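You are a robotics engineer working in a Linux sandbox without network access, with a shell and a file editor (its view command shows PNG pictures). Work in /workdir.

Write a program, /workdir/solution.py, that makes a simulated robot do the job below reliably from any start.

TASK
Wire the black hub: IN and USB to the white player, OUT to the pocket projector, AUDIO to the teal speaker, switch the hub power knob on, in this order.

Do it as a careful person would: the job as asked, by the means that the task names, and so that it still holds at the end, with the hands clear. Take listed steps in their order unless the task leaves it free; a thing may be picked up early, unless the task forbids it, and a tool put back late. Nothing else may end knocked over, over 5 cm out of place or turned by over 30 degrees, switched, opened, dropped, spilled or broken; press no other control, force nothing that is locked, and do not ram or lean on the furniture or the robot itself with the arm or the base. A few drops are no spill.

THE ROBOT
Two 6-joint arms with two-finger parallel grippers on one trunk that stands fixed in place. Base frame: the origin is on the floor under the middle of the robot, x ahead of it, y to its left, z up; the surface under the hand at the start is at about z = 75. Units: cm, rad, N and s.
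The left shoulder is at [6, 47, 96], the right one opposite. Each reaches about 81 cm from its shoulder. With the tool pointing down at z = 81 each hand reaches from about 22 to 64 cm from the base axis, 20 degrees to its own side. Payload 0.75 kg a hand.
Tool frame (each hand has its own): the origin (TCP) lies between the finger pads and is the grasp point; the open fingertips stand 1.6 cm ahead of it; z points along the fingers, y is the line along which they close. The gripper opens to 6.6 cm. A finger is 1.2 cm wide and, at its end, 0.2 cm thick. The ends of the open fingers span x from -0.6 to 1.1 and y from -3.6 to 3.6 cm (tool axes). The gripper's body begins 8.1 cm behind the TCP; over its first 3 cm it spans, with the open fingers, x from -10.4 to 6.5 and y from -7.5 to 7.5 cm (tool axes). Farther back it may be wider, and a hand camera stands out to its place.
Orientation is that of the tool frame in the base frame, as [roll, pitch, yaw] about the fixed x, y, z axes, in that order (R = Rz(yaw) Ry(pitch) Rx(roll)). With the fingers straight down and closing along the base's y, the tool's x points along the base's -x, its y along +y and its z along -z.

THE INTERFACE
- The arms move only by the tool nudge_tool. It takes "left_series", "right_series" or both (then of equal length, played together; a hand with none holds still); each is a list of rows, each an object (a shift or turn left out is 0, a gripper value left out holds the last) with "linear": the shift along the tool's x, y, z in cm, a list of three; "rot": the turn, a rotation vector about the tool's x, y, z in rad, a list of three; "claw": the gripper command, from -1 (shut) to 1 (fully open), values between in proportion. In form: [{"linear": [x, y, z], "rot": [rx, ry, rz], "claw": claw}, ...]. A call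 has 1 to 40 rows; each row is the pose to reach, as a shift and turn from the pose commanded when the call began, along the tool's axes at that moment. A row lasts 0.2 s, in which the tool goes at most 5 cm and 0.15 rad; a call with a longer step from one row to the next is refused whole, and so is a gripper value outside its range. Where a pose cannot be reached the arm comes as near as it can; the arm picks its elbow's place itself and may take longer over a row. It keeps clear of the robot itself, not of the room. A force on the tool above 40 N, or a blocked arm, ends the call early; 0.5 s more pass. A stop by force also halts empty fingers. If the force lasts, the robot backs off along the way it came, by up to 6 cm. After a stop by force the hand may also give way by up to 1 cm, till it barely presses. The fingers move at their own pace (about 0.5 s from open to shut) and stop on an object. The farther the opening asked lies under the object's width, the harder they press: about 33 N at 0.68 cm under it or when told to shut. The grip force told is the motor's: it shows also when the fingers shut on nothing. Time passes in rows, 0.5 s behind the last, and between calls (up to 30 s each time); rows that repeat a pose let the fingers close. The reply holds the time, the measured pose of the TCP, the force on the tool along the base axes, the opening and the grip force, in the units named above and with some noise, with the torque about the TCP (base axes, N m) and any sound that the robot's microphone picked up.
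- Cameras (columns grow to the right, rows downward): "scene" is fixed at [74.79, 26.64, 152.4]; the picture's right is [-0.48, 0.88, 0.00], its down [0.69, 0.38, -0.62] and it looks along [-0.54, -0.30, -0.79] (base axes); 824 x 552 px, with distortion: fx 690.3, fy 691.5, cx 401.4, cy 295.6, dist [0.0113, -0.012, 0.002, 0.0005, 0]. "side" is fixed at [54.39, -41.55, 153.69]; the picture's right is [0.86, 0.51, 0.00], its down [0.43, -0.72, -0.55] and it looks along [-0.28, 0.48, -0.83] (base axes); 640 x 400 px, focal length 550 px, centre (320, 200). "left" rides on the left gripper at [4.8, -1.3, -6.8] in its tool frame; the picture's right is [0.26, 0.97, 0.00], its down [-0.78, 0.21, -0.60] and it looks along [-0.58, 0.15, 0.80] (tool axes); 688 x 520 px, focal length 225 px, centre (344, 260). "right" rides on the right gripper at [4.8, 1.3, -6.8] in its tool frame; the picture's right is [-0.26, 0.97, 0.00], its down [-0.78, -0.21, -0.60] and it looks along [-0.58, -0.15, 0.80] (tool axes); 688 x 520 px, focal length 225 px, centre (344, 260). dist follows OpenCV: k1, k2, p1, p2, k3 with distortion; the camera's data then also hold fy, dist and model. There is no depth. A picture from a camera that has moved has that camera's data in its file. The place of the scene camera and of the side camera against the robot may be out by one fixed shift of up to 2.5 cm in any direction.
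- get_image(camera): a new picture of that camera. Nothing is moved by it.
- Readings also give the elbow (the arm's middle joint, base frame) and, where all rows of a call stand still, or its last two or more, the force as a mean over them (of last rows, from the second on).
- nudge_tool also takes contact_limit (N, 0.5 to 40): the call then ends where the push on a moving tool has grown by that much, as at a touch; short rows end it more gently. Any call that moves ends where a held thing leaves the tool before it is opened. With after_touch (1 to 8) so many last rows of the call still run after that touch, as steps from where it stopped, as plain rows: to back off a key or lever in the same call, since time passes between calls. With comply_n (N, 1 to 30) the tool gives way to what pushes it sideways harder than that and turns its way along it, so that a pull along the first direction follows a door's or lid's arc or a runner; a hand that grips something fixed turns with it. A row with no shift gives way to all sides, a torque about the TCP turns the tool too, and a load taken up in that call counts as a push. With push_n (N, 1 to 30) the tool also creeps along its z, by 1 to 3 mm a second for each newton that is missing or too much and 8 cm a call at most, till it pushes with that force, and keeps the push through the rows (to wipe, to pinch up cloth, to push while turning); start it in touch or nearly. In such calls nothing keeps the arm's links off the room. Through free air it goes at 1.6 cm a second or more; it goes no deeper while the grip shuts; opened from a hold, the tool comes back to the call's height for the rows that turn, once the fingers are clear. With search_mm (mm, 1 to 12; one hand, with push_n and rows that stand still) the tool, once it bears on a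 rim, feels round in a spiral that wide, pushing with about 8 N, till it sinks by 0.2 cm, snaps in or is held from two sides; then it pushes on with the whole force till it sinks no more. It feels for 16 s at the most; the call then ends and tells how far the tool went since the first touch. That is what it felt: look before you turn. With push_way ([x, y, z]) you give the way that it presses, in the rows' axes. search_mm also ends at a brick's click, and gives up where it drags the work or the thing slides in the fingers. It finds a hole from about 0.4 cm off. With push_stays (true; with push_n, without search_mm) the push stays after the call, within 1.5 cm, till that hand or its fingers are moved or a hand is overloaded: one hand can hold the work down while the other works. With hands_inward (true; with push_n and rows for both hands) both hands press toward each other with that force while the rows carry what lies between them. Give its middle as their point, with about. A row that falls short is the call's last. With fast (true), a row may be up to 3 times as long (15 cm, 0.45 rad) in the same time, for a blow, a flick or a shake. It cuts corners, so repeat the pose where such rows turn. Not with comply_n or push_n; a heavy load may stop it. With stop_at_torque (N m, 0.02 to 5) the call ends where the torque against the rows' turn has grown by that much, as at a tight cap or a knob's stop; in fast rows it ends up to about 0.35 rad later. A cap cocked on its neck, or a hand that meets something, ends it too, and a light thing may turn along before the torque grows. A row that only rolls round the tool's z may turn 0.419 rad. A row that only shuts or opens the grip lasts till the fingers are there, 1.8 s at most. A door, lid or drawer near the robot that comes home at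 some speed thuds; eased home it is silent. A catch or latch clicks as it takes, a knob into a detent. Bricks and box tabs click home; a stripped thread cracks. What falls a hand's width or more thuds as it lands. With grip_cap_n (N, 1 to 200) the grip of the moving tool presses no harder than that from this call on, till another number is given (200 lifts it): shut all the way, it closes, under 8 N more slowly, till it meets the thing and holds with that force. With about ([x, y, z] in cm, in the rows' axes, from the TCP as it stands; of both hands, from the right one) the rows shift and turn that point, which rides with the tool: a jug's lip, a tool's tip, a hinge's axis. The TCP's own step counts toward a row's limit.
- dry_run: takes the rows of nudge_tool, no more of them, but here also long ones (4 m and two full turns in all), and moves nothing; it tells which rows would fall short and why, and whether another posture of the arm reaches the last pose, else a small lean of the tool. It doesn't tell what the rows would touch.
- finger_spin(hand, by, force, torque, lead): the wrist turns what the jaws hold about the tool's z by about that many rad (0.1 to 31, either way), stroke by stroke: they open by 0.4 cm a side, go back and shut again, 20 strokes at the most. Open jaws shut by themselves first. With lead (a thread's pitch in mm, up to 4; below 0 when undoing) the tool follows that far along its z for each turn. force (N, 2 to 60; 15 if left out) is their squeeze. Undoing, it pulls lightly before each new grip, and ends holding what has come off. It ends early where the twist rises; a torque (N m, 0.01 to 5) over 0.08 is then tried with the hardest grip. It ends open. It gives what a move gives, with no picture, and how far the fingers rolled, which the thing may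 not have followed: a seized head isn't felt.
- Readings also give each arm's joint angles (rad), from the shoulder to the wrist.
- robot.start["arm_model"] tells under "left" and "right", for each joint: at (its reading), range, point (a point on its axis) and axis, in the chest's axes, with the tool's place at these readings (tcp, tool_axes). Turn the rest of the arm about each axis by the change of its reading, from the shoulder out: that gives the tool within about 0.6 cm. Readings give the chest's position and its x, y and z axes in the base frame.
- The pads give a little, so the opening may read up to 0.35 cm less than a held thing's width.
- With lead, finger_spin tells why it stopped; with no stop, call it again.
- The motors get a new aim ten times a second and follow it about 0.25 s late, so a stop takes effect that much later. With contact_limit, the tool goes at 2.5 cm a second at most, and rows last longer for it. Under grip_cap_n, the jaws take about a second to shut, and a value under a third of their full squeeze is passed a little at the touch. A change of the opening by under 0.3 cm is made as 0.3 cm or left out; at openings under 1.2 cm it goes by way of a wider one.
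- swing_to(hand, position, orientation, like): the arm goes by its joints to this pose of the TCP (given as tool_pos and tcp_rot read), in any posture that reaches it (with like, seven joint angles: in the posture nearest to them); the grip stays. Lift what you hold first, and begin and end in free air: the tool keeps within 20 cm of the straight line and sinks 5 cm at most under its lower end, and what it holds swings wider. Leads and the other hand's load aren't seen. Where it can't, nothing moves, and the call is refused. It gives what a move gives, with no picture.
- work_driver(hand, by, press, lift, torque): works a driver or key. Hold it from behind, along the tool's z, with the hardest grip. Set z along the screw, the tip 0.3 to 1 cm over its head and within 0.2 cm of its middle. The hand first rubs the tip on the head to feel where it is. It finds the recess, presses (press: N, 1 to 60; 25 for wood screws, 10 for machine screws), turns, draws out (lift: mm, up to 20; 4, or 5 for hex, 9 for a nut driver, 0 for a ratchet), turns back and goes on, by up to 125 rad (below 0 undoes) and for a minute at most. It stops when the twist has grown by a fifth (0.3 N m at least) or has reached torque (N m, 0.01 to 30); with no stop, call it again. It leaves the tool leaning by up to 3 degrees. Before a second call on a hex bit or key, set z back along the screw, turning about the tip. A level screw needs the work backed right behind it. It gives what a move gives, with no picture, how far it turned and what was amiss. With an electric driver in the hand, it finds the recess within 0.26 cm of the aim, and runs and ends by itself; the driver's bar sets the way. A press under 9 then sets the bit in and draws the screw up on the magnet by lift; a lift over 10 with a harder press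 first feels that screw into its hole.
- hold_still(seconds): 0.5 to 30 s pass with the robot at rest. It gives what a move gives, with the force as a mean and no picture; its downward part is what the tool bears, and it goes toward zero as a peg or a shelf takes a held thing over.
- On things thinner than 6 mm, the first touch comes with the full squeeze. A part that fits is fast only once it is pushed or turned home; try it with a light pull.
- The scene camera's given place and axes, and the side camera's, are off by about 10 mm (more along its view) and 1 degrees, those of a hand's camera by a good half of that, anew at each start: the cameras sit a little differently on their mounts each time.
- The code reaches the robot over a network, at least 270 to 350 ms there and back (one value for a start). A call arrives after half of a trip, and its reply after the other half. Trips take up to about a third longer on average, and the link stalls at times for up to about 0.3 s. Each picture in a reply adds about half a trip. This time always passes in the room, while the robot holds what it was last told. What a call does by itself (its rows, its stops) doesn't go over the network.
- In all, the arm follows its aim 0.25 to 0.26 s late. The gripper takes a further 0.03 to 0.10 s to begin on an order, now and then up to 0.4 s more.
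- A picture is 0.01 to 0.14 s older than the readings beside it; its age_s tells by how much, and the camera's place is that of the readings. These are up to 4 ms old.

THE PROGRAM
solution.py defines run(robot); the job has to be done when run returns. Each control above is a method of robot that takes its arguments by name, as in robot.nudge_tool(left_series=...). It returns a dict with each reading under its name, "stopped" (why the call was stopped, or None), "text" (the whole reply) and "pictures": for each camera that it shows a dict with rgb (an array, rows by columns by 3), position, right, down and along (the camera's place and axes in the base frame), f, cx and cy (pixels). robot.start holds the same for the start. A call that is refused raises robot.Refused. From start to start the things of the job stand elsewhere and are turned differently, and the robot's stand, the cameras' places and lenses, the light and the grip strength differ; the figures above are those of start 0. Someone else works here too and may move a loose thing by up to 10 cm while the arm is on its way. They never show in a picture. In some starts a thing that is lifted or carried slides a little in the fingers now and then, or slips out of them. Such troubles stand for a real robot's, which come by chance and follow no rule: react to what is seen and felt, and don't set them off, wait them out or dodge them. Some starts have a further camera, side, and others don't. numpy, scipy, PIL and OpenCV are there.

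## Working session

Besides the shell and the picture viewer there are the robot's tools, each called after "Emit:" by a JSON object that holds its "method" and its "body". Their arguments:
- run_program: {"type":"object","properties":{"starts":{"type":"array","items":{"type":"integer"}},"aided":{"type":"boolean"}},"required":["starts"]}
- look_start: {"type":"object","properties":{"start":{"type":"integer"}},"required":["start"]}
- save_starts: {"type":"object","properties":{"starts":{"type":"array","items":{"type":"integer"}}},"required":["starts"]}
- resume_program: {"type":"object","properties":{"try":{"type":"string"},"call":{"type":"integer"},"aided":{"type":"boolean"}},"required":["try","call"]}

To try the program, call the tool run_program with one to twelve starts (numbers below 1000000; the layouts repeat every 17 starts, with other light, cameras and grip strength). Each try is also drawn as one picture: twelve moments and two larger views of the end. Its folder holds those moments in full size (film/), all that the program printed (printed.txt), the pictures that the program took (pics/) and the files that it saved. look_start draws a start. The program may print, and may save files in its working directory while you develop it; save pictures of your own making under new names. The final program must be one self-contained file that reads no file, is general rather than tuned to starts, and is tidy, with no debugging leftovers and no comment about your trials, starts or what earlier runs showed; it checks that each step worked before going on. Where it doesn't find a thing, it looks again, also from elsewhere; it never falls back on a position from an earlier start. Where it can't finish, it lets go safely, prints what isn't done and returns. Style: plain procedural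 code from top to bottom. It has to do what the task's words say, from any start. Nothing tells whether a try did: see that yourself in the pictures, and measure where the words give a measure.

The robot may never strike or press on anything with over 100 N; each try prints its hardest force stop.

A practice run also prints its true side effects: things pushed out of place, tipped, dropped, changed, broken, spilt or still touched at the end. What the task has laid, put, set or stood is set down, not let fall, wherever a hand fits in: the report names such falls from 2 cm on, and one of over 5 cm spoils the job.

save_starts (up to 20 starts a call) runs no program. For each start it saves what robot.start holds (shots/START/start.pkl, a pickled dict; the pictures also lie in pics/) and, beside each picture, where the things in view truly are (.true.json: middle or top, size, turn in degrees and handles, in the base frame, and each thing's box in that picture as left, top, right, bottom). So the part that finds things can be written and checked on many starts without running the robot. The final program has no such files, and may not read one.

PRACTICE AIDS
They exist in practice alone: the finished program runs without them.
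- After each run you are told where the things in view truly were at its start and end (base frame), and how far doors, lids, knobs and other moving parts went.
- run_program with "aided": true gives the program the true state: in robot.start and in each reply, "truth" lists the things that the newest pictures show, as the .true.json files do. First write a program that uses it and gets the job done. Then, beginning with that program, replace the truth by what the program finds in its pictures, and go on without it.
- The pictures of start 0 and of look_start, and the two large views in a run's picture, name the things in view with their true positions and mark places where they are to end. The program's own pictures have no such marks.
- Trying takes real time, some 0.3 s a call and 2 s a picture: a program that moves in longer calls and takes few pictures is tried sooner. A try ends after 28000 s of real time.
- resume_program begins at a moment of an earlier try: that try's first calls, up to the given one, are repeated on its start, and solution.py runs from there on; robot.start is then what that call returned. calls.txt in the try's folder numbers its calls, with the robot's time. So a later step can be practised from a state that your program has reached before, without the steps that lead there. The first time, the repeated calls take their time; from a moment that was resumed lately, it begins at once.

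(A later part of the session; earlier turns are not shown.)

```bash
cd /workdir && sed -n 831,1150p solution.py
```

```text
LEANS = np.array([0, 0.08, -0.08, 0.18, -0.18, 0.35, -0.35])
PLAY = 0.8
CARRY_HEIGHT = 8.5
# The patch of table that a plug and the fingers round it take up.
BERTH = np.array([(x, y, 0) for x in np.linspace(-4.5, 1, 16) for y in np.linspace(-2, 2, 13)])


def hand_points(hand, opening):
    """Points on the outside of the fingers, the rail, the wrist and the camera, in the tool frame."""
    profile = ((1.6, -0.1, 1.1, 0.25), (0, -0.7, 1.2, 0.7), (-1, -1.2, 1.4, 1.0), (-2, -1.8, 1.7, 1.5),
               (-3, -2.3, 2.1, 1.95), (-4, -2.8, 2.9, 2.35), (-5, -2.9, 3.0, 2.65), (-6, -2.2, 2.2, 2.7))
    points = [(x, side * (opening / 2 + thick), z) for z, front, rear, thick in profile
              for x in np.linspace(front, rear, 4) for side in (-1, 1)]
    points += product(np.linspace(-2.6, 2.4, 5), np.linspace(-7.5, 7.5, 11), (-7.6, -9, -10.4))
    points += product((-10.4, -7, -3.5, 0, 3.5), (-3.5, 3.5), (-10, -13, -16, -20))
    return np.array(points + [(x, -SIDE[hand] * y, z) for x, z in ((5.2, -7.2), (6.2, -8.3)) for y in (0, 3.2)])


def drop_of(hand, R, opening):
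    """How far the hand reaches below its TCP."""
    return -(hand_points(hand, opening) @ R[2]).min()


def room_at(points):
    """Distance from these points to the devices and to the plugs that are in."""
    boxes = np.array(list(FIXTURES) + [seated_box(name) for name in S.done])
    return np.maximum(boxes[:, 0] - points[:, None], points[:, None] - boxes[:, 1]).max(2).min()


def clearance(hand, p, R, opening):
    return room_at(hand_points(hand, opening) @ R.T + p)


def roll_of(colour, R, lean=0.0):
    """How far a flat plug's width is rolled out of the level, or out of this lean."""
    return wrap(2 * (np.arctan2(R[2, 1], R[2, 2]) - lean)) / 2 * LEADS[colour].flat


def span_of(colour, R, lean=0.0):
    """Width and height of a plug's body that is turned like this, for a hand with this lean."""
    lead, roll = LEADS[colour], abs(roll_of(colour, R, lean))
    core = np.array([[lead.width, lead.height], [lead.height, lead.width]]) - 0.4
    return core @ (np.cos(roll), np.sin(roll)) + 0.4


def grip_pose(colour, plug, style):
    """Tool pose with the pads on the plug's sides and the fingertips just above what it lies on."""
    along = turn(heading_of(plug.R) * Z) @ turn(-np.arcsin(plug.R[2, 0]) * Y)
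    R = along @ turn(style.lean * X) @ tool_axes(np.pi * style.reversed, style.tilt)
    point = plug.p - plug.R[:, 0] * style.back
    p = point - R @ PAD
    p[2] = max(point[2] - span_of(colour, plug.R)[1] / 2 - 0.25, 0) + 0.08 + drop_of(style.hand, R, style.opening)
    sideways = R[:, 1] * [1, 1, 0]
    return p + sideways * ((point - p) @ R[:, 1]) / (sideways @ R[:, 1]), R


def grip_styles(colour, plug, hands, back, reverse=False, on_edge=False):
    """The ways in which a hand can take this plug by its narrow sides, or else on edge; the plainest first."""
    roll = roll_of(colour, plug.R, on_edge * np.pi / 2)
    leans = [lean for lean in LEANS + roll - np.clip(roll, -0.3, 0.3) if abs(lean) < 0.72 and abs(lean - roll) < 0.36]
    for lean, hand, tilt in product(leans, hands, TILTS):
        opening = span_of(colour, plug.R, lean)[0] + PLAY * np.cos(lean) ** 2
        style = SimpleNamespace(hand=hand, tilt=tilt, lean=lean, back=back, reversed=reverse, opening=opening)
        p, R = grip_pose(colour, plug, style)
        if clearance(hand, p, R, opening) > 0.15 and reaches(hand, p, R):
            yield style


def hold_of(plug, p, R, on_edge=False):
    """The plug's pose in the tool frame, once the pads have squared and centred it."""
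    along = R.T @ plug.R[:, 0] * [1, 0, 1]
    along /= norm(along)
    across = Y * np.sign((R.T @ np.cross(Z, plug.R[:, 0]))[1])
    axes = np.array([along, across, np.cross(along, across)]).T
    return SimpleNamespace(p=R.T @ (plug.p - p) * [1, 0, 1], R=axes @ turn(on_edge * np.pi / 2 * X))


def carrying(hold, p, R):
    """Tool pose that puts the held plug at this pose."""
    tool = R @ hold.R.T
    return p - tool @ hold.p, tool


def seated_pose(colour, hand, hold, socket):
    """Tool pose with the held plug home in the socket; None if that is out of reach."""
    for roll in (0,) if LEADS[colour].flat else (0, 0.15, 0.3, 0.45):
        pose = carrying(hold, socket_at(socket), turn(-roll * SIDE[hand] * X))
        if reaches(hand, *pose):
            return pose
    return None


def hands_for(socket):
    return HANDS if SOCKETS[socket][1] > 0 else HANDS[::-1]


def direct_style(colour, plug, socket, back):
    """A grip with which one hand brings the plug from where it lies into the socket."""
    for style in grip_styles(colour, plug, hands_for(socket), back):
        pose = seated_pose(colour, style.hand, hold_of(plug, *grip_pose(colour, plug, style)), socket)
        if pose and clearance(style.hand, *pose, LEADS[colour].width) > 0.1:
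            return style
    return None


def grip_places(colour, plugs, views):
    """Cost, plug and place along it for each grip; those clear of cords and not yet tried come first."""
    places = []
    for order, plug in enumerate(sorted(plugs, key=lambda plug: -middle_of(plug)[0])):
        half, level = span_of(colour, plug.R)[0] / 2, turn(heading_of(plug.R) * Z)
        sweep = np.array([(x, side * (half + y), z) for x in np.linspace(-0.8, 0.8, 9) for side in (-1, 1)
                          for y in (0.35, 0.6) for z in (-0.35, -0.35, 0.5, 1.5, 2.5)]) @ level.T
        for rank, back in enumerate(BACKS):
            tried = sum(0.2 * (back == old) + 0.4 * (norm(middle - middle_of(plug)) < 2) for middle, old in S.grips)
            cords = clutter(views, sweep + plug.p - plug.R[:, 0] * back)
            places.append((5 * cords + 0.12 * rank + 0.3 * order + tried, plug, back))
    return sorted(places, key=lambda place: place[0])


def choose_grip(colour, plugs, views, socket):
    """A plug, a way to take it, and whether that hand can go straight on to the socket."""
    places = grip_places(colour, plugs, views)
    for cost, plug, back in places:
        style = direct_style(colour, plug, socket, back) if cost < places[0][0] + 1 else None
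        if style:
            return plug, style, True
    for on_edge, reverse, (_, plug, back) in product((False, True), (False, True), places):
        for style in grip_styles(colour, plug, hands_for(socket), back, reverse, on_edge):
            if resting_pose(colour, style.hand, hold_of(plug, *grip_pose(colour, plug, style), on_edge), socket, plug):
                return plug, style, False
    raise Miss("no hand can take a plug where it lies")


def lying_at(colour, x, y, heading):
    return SimpleNamespace(p=np.array([x, y, LEADS[colour].height / 2]), R=turn(heading * Z), on_table=True)


@cache
def serves(colour, socket, spot):
    """Whether a plug that lies at this spot can be brought straight into the socket."""
    return direct_style(colour, lying_at(colour, *spot), socket, BACKS[0]) is not None


def relay_spots(colour, socket, was):
    """Clear spots from which a plug can go straight to the socket; those that bend its cord least come first."""
    spots = []
    for x, y, heading in product((-9, -12, -15), range(-33, 34, 3), np.linspace(-1.35, 1.35, 7)):
        plug, aside = lying_at(colour, x, y, heading), abs(y - SOCKETS[socket][1])
        cords = clutter([S.overview], plug.p + BERTH @ plug.R.T)
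        strain = (0.03 * norm(plug.p - was.p) + 0.6 * abs(wrap(heading - heading_of(was.R)))) / (1 + len(S.lays)) ** 2
        if aside < 16:
            spots.append((12 * cords + strain + 0.03 * (aside - x) + 0.25 * abs(heading), (x, y, heading)))
    return (lying_at(colour, *spot) for _, spot in sorted(spots) if serves(colour, socket, spot))


def leaning_spots(colour, socket, was):
    """Places at which to lean over a plug held on edge: near where it lay, so that its cord stays slack."""
    spots = []
    for dx, dy, swing in product((0, -3, 3, -6, 6), (0, 3, -3, 6, -6), np.linspace(-1.2, 1.2, 7)):
        plug = lying_at(colour, was.p[0] + dx, was.p[1] + dy, heading_of(was.R) + swing)
        berth = plug.p + BERTH @ plug.R.T
        if berth[:, 0].min() < -17 or room_at(berth) < 0:
            continue
        cords = clutter([S.overview], berth[np.abs((berth - was.p) @ np.cross(Z, was.R[:, 0])) > 1.1])
        strain = 0.12 * norm(plug.p - was.p - 3 * (plug.R - was.R)[:, 0]) + 0.5 * abs(swing)
        for lean in (0.72, -0.72):
            R = plug.R @ turn((np.pi / 2 + lean) * X)
            tried = sum(1 + (norm(old - R) < 0.4) for old in S.lays if roll_of(colour, old) * lean < 0)
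            spots.append((8 * cords + strain + tried + 0.002 * lean * SOCKETS[socket][1], plug.p, R))
    return (SimpleNamespace(p=p, R=R) for _, p, R in sorted(spots, key=lambda spot: spot[0]))


def resting_pose(colour, hand, hold, socket, was):
    """Tool pose that lays the held plug down in a better way than it was lying; None if there is none."""
    on_edge = abs(hold.R[1, 1]) < 0.7
    opening = (LEADS[colour].height if on_edge else LEADS[colour].width) + 1.2
    for spot in (leaning_spots if on_edge else relay_spots)(colour, socket, was):
        p, R = carrying(hold, np.r_[spot.p[:2], span_of(colour, spot.R)[1] / 2 + 0.2], spot.R)
        p[2] = max(p[2], drop_of(hand, R, opening) + 0.3)
        if clearance(hand, p, R, opening) > 0.3 and reaches(hand, p, R):
            return p, R
    return None


# ---------------------------------------------------------------- taking and laying down

# Views of the table before the devices, for the left hand: x, y, distance, heading and tilt.
OUTLOOKS = ((-11, 19, 30, -0.26, -0.15), (-8, 8, 22, -0.26, 0.1), (-17, 22, 22, 0.4, 0),
            (-7, 28, 22, -0.8, 0.1), (-17, 4, 22, -0.26, -0.1))


def use(hand):
    """Only one hand is over the work at a time."""
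    if S.working not in (None, hand):
        park(S.working)
    S.working = hand


def bearing(hand, point):
    """The heading from this arm's shoulder to the point."""
    way = point - to_board(S.arm[hand].points[1], np.eye(3))[0]
    return float(np.arctan2(way[1], way[0]))


def close_look(hand, colour, target):
    """Two close views of this place and the plugs that they show clearly; none where the arm cannot look."""
    try:
        views = [look_at(hand, target, 17, tool_axes(bearing(hand, target), tilt, lean))
                 for tilt, lean in ((0.15, -0.2), (0.45, 0.2))]
    except Miss:
        return [], []
    plugs = find_plugs(views, colour)
    return [plug for plug in plugs if plug.support > 0.5][:2], views


def search(colour, hands):
    """Look over the table till a loose plug of this lead shows; returns the plugs and two close views."""
    for hand, (x, y, distance, heading, tilt) in product(hands, OUTLOOKS):
        use(hand)
        S.overview = look_at(hand, (x, y * SIDE[hand], 0), distance, tool_axes(heading * SIDE[hand], tilt), 2.0)
        glimpses = [plug for plug in find_plugs([S.overview], colour) if plug.support > 0.3]
        for glimpse in glimpses:
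            target = np.mean([middle_of(plug) for plug in glimpses if norm(plug.p - glimpse.p) < 7], 0)
            plugs, views = close_look(hand, colour, target)
            if plugs:
                return plugs, views
    raise Trouble(f"no loose plug of the {colour} lead is in sight")


def follow(view, colour, plug):
    """The plug as this picture shows it."""
    doubt = (0.35, 0.35, 0.04, 0.02, 0.025, 0.12) if plug.on_table else (0.35, 0.35, 0.12, 0.1, 0.08, 0.12)
    seen = fit_plug([view], colour, plug.p, plug.R, doubt, 8)
    seen.on_table = plug.on_table
    return seen


def carry(hand, poses, step):
    if not move(hand, poses, step=step):
        raise Miss("the move with the plug was stopped")


def lift(hand, plug):
    """Draw the plug back from under what may cross it, out from under the sockets, and up."""
    p, R = tool_pose(hand)
    shift = 1.2 * Z - 2.5 * plug.R[:, 0] * [1, 1, 0]
    shift[0] = min(shift[0], max(-7 - middle_of(plug)[0], 0))
    shifts = [shift]
    if any(abs(SOCKETS[name][1] - middle_of(plug)[1] - shift[1]) < 5 for name in S.done):
        shifts.append(shift + X * min(-8 - middle_of(plug)[0] - shift[0], 0))
    shifts.append(shifts[-1] * [1, 1, 0] + max(CARRY_HEIGHT - plug.p[2], 1.2) * Z)
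    carry(hand, [(p + shift, R) for shift in shifts], 1.2)


def hover(colour, plug, style):
    """Bring the open fingers near the plug and look again; one that seemed raised may prove to lie flat."""
    use(style.hand)
    p, R = grip_pose(colour, plug, style)
    move(style.hand, [(p - R[:, 2] * 5.5 + height * Z, R) for height in (4, 0)], opening=style.opening)
    view = look(style.hand)
    seen = follow(view, colour, plug)
    if not plug.on_table:
        flat = follow(view, colour, lying_at(colour, *plug.p[:2], heading_of(plug.R)))
        seen = flat if flat.support > max(seen.support - 0.03, 0.6) else seen
    if seen.support < 0.4:
        raise Miss("the plug is not where it was")
    return seen


def take(colour, plug, style):
    """Grip the plug and lift it; True if it is held well enough to be plugged in."""
    hand, lead, opening = style.hand, LEADS[colour], style.opening
    p, R = grip_pose(colour, plug, style)
    glide(hand, p, R, R[:, 2], (2.2, 1.2, 0.5, 0))
    plug = follow(look(hand), colour, plug)
    if plug.support < 0.25:
        raise Miss("the plug is not between the fingers")
    pinched = grip(hand, 0) > lead.width
    if pinched:
        # A cord lies against the plug: grip above it.
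        grip(hand, opening)
        move(hand, [(p + 1.5 * Z, R)])
        glide(hand, p + 0.45 * Z, R, -Z, (0.4, 0))
        grip(hand, 0)
    closed = S.arm[hand].opening
    on_edge = lead.flat and closed < lead.height + 0.1
    if not lead.height - 0.35 < closed < lead.width + 0.3:
        raise Miss(f"the fingers closed to {closed:.2f} cm")
    view = look(hand)
    p, R = tool_pose(hand)
    doubt = (0.3, 0.15, 0.1, 0.015, 0.08, 0.015)
    if plug.on_table and not on_edge:
        plug.p[2], plug.R = lead.height / 2, turn(heading_of(plug.R) * Z)
        doubt = (0.3, 0.15, 0.006, 0.015, 0.006, 0.015)
    hold = hold_of(plug, p, R, on_edge)
    plug = fit_plug([view], colour, p + R @ hold.p, R @ hold.R, doubt, 6)
    S.taken, S.hold = plug, SimpleNamespace(p=R.T @ (plug.p - p), R=R.T @ plug.R)
    lift(hand, plug)
    return not (on_edge or pinched and not S.lays)


def fetch(colour, socket):
    """Find a loose plug of the lead and pick it up; True if the hand can go straight on to the socket."""
    plugs, views = search(colour, hands_for(socket))
    while True:
        plug, style, direct = choose_grip(colour, plugs, views, socket)
        S.grips.append((middle_of(plug), style.back))
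        plugs = [hover(colour, plug, style)]
        if plugs[0].on_table == plug.on_table:
            return take(colour, plugs[0], style) and direct
        S.grips.pop()


def check_hold(colour, hand):
    """Look at the held plug; returns its pose in the tool frame as it is now."""
    view = look(hand)
    if S.arm[hand].opening < LEADS[colour].width - 0.45:
        raise Miss("the plug slipped in the fingers")
    p, R = tool_pose(hand)
    was, pivot = (p + R @ S.hold.p, R @ S.hold.R), (S.hold.p - PAD) @ S.hold.R[:, 0]
```

```bash
cd /workdir && sed -n '1151,$p' solution.py
```

```text
    firm = fit_plug([view], colour, *was, (0.025, 0.06, 0.025, 0.015, 0.025, 0.012), 6, pivot)
    slid = fit_plug([view], colour, *was, (0.3, 0.1, 0.3, 0.02, 0.2, 0.02), 14, pivot)
    plug = slid if slid.support > firm.support + 0.17 else firm
    if plug.support < 0.28:
        raise Miss("the plug has turned in the fingers")
    hold = SimpleNamespace(p=R.T @ (plug.p - p), R=R.T @ plug.R)
    if plug is slid:
        S.hold = hold
    return hold


def let_go(hand, opening):
    """Open the fingers and draw them back and up."""
    S.hold = None
    grip(hand, opening)
    p, R = tool_pose(hand)
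    move(hand, [(p - R[:, 2] * 2.5 + 1.5 * Z, R)], step=1.0)


def put_down(colour, socket):
    """Lower the held plug to the table, at a clear spot if the hand reaches one."""
    hand = S.working
    p, R = tool_pose(hand)
    move(hand, [(p - 2 * X, R), (np.r_[p[0] - 2, p[1], CARRY_HEIGHT + 2], R)], step=1.5)
    in_place = np.r_[min(p[0], -11), p[1], drop_of(hand, R, LEADS[colour].width + 1.2) + 0.4], R
    p, R = resting_pose(colour, hand, S.hold, socket, S.taken) or in_place
    S.lays.append(R @ S.hold.R)
    move(hand, [(p + (CARRY_HEIGHT - 0.6) * Z, R), (p + 1.5 * Z, R)], step=1.5)
    glide(hand, p, R, -Z, (0.6, 0))


def clear_hand(colour, socket):
    """Leave what the working hand holds, and raise it."""
    hand = S.working
    if S.hold and S.arm[hand].opening > 0.6:
        with suppress(Miss):
            put_down(colour, socket)
    if S.hold or S.reply[hand + "_grasp_force"] > 5:
        let_go(hand, max(S.arm[hand].opening, 1.0) + 1.25)
    p, R = tool_pose(hand)
    if p[2] < 10:
        move(hand, [(p - R[:, 2] * 2 + (9 - p[2]) * Z, R)])


# ---------------------------------------------------------------- plugging in

def press(hand, p, R, correction, point, force, rock):
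    """Lean on the plug with this force, rocking it about its nose; returns how far it is from home."""
    shift = correction + (tool_pose(hand)[0][0] - p[0]) * X
    tilts = [turn(rock * axis) for axis in ((Z, -Z, Y, -Y) if rock else ()) for _ in range(2)] + [np.eye(3)] * 3
    send(hand, [creeping_aim(hand, point + tilt @ (p - point) + shift, tilt @ R, X, force, point) for tilt in tilts])
    error = tool_pose(hand)[0] - p
    return -error[0]


def push(hand, p, R, correction, socket, forces, rim, beyond):
    """Press ever harder, once more after the snap, unless the plug stays on the rim or slides; returns the gap."""
    gaps = [p[0] - tool_pose(hand)[0][0]]
    for force in forces:
        last = S.snapped
        jammed = force > 15 and gaps[-2] - gaps[-1] < 0.06 and not (last or S.home[socket])
        gaps.append(press(hand, p, R, correction, socket_at(socket), force, 0.03 * jammed))
        on_the_rim = len(gaps) > 3 and gaps[-1] > rim and gaps[-3] - gaps[-1] < 0.07
        if last or on_the_rim or gaps[-1] < -beyond or S.reply["stopped"]:
            break
    if not S.reply["stopped"]:
        here = tool_pose(hand)[0] + correction
        send(hand, [creeping_aim(hand, here, R, X, share * force, socket_at(socket)) for share in (0.6, 0.3, 0)])
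    S.home[socket] |= S.snapped
    return gaps[-1]


def gap_in(view, colour, socket):
    """How far the picture shows a plug standing out of the socket; None if it shows none in it."""
    plug = clearest(fit_plug([view], colour, socket_at(socket) - out * X, np.eye(3),
                             (0.4, 0.03, 0.03, 0.02, 0.05, 0.08), 4, -0.3) for out in (0, 0.5))
    gap = LEADS[colour].sunk - plug.p[0]
    return gap if plug.support > 0.4 and -0.4 < gap < LEADS[colour].nose - 0.25 else None


def home_pose(colour, hand, socket):
    """Tool pose that puts the plug into the socket, as it is seen to sit in the fingers now."""
    hold = check_hold(colour, hand)
    p, R = seated_pose(colour, hand, hold, socket) or carrying(hold, socket_at(socket), np.eye(3))
    if clearance(hand, p, R, LEADS[colour].width) < -0.1 or stretch(hand, p, R) > REACH + 0.6:
        raise Miss("the plug has slid in the fingers")
    return p, R


def plug_in(colour, hand, socket):
    """Bring the held plug before the socket and push it in, trying a little aside where it meets the rim."""
    lead, rise = LEADS[colour], 0
    stand_off = (lead.nose + 1.3) * X
    approach = lead.nose + np.r_[0.9, 0.65, 0.45, 0.3, 0.17, np.arange(0.05, lead.rim - lead.nose - 0.05, -0.125)]
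    for height in (CARRY_HEIGHT - SOCKET_Z, 0):
        p, R = home_pose(colour, hand, socket)
        carry(hand, [(p - stand_off + height * Z, R)], 1.5)
    for dy, dz in ((0, 0), (0, 0), (0, 0.13), (0, -0.13), (0.12, 0), (-0.12, 0), (0, 0.27), (0, -0.27)):
        p, R = home_pose(colour, hand, socket)
        p = p + (0, dy, dz + rise)
        S.snapped = S.home[socket] = False
        correction = glide(hand, p, R, X, approach, lead.nose + 0.1)
        gap = push(hand, p, R, correction, socket, range(3, 34, 3), lead.rim, 0.2)
        if S.snapped or gap < lead.rim - 0.25 and gap_in(look(hand), colour, socket) is not None:
            return let_go(hand, lead.width + 1.0)
        # A nose that meets the face early lies farther along the camera's line of sight than it seemed, so also lower.
        rise = 0.7 * np.clip(gap + lead.sunk - lead.nose, 0, 0.5)
        carry(hand, [(p - stand_off, R)], 0.5)
    raise Miss(f"the plug did not go into {socket}")


def shove(colour, socket, gap):
    """Press a plug home that stands out of its socket, with the fingers behind its body."""
    plug = SimpleNamespace(p=socket_at(socket) - gap * X, R=np.eye(3))
    style = next(grip_styles(colour, plug, hands_for(socket), BODY + 1.0), None)
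    if style is None:
        raise Miss(f"no hand gets behind the plug in {socket}")
    hand = style.hand
    use(hand)
    p, R = grip_pose(colour, plug, style)
    move(hand, [(p - R[:, 2] * distance, R) for distance in (7, 3.5)], opening=2.2)
    correction = glide(hand, p, R, R[:, 2], (2.2, 1.2, 0.5, 0))
    grip(hand, 0)
    S.snapped = False
    forces = (5, 12, 18, 23) if S.home[socket] and S.shoves == 1 else (5, 12, 18, 23, 27, 30, 33, 33)
    push(hand, p + gap * X, R, correction, socket, forces, np.inf, 1.0)
    let_go(hand, 2.2)
    clear_hand(colour, socket)


def inspect(colour, socket):
    """Look down on the socket, from another side if need be; returns what gap_in does."""
    hand = S.working if SIDE[S.working] * SOCKETS[socket][1] > -5 else OTHER[S.working]
    use(hand)
    target = socket_at(socket) - 2 * X
    for tilt, lean in ((0.25, 0), (0.45, 0.3), (0.45, -0.3)):
        gap = gap_in(look_at(hand, target, 16, tool_axes(bearing(hand, target) / 2, tilt, lean), 2.0), colour, socket)
        if gap is not None:
            return gap
    return None


def secure(colour, socket):
    """Whether a plug is home in the socket; one that stands out or has not snapped in is pressed home."""
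    for _ in range(3):
        gap = inspect(colour, socket)
        if gap is None:
            return False
        pressed_hard = S.shoves > 1
        S.home[socket] = S.home[socket] and gap < 0.35 or pressed_hard and gap < 0.15
        if S.home[socket] and (gap < (0.16 if LEADS[colour].flat else 0.1) + 0.04 * S.shoves or pressed_hard):
            return True
        S.shoves += 1
        shove(colour, socket, max(gap, 0))
    raise Miss(f"the plug does not snap into {socket}")


def connect(colour, socket):
    """See to it that a plug of this lead sits in the socket."""
    S.done, S.grips, S.lays, S.shoves = [name for name in S.done if name != socket], [], [], 0
    for attempts_left in reversed(range(13)):
        try:
            clear_hand(colour, socket)
            if socket in S.home and secure(colour, socket):
                return S.done.append(socket)
            if not attempts_left:
                break
            S.home.pop(socket, None)
            S.shoves = 0
            if fetch(colour, socket):
                plug_in(colour, S.working, socket)
        except (Miss, S.robot.Refused) as miss:
            print(f"{socket}: {miss}")
    raise Trouble(f"no plug went into {socket}")


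# ---------------------------------------------------------------- the knob

KNOB = np.array([5.15, 0, 7.8])
KNOB_ON = -np.pi / 4


def pointer_angle(view):
    """Direction of the red mark on the knob's top; None if it does not show."""
    span = np.linspace(-1.5, 1.5, 61)
    spots = span + 1j * span[:, None]
    red = sample(colour_map(view, "red"), project(view, KNOB + np.dstack([spots.real, spots.imag, 0 * spots.real])))
    middle = 0
    for radius in (0.95, 0.42):
        weight = red * (abs(spots - middle) < radius)
        if weight.sum() < 20:
            return None
        middle = np.average(spots, weights=weight)
    axis = np.sqrt(np.average((spots - middle) ** 2, weights=weight))
    return float(np.angle(axis * np.sign((axis / middle).real)))


def knob_pose(hand, heading, tilt):
    R = tool_axes(heading, tilt)
    p = KNOB - R @ (0.35, 0, 0.8)
    p[2] = 6.45 + drop_of(hand, R, 2.4)
    return p, R


def knob_stroke():
    """The hand, its tilt and half the widest turn that an arm can make at the knob."""
    for half in (0.85, 0.6, 0.45, 0.3):
        for tilt in np.radians([20, 26, 32, 38]):
            for hand in HANDS:
                if all(reaches(hand, *knob_pose(hand, bearing(hand, KNOB) + end, tilt)) for end in (half, -half)):
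                    return hand, tilt, half
    raise Trouble("no hand reaches the knob")


def turn_knob(hand, tilt, sweep):
    """One clockwise stroke."""
    heading = bearing(hand, KNOB)
    p, R = knob_pose(hand, heading + sweep / 2, tilt)
    move(hand, [(p - R[:, 2] * 4, R)])
    glide(hand, p, R, R[:, 2], (1.5, 0.6, 0))
    if grip(hand, 0) > 2.0:
        move(hand, [knob_pose(hand, heading + sweep * share, tilt) for share in np.linspace(0.45, -0.5, 20)])


def switch_on():
    """Turn the knob stroke by stroke till its mark points to ON."""
    hand, tilt, half = knob_stroke()
    use(hand)
    for lean in (0, 0, 0, 0.15, -0.15, 0, 0.25, -0.25, 0):
        angle = pointer_angle(look_at(hand, KNOB, 15, tool_axes(bearing(hand, KNOB), 0.45, lean), 4.0))
        if angle is None:
            continue
        to_go = wrap(angle - KNOB_ON)
        if to_go < 0.05:
            return
        with suppress(Miss):
            turn_knob(hand, tilt, min(to_go + 0.12, 2 * half))
        let_go(hand, 4.0)
    raise Trouble("the knob's mark does not point to ON")


# ---------------------------------------------------------------- the job

def begin(robot):
    S.robot, S.reply = robot, robot.start
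    S.arm = {hand: load_arm(robot.start, hand) for hand in HANDS}
    S.labels, S.sightings = make_labels(), []
    S.shapes = {colour: plug_shape(colour) for colour in LEADS}
    S.guess = np.zeros(len(FIT_DOUBT))
    S.guess[2] = TABLE_HEIGHT
    S.fit, S.doubt = S.guess.copy(), np.diag(FIT_DOUBT ** 2)
    S.done, S.home, S.hold, S.working, S.snapped = [], {}, None, "left", False


def withdraw():
    """Leave the work with empty hands."""
    if S.hold or S.reply[S.working + "_grasp_force"] > 5:
        let_go(S.working, 3.2)
    park(S.working)


def run(robot):
    begin(robot)
    try:
        for hand in HANDS[::-1]:
            use(hand)
            survey(hand)
        # Going over the sockets again finds any plug that later work has pulled out.
        for colour, hub_end, far_end in WIRING:
            for socket in (hub_end, far_end, hub_end):
                connect(colour, socket)
        for colour, *sockets in WIRING:
            for socket in sockets:
                connect(colour, socket)
        switch_on()
    except (Trouble, robot.Refused) as trouble:
        undone = [socket for _, *sockets in WIRING for socket in sockets if socket not in S.done]
        print(f"Stopped: {trouble}. Not done: {', '.join(undone + ['the power knob'])}.")
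    with suppress(Trouble, robot.Refused):
        withdraw()
```

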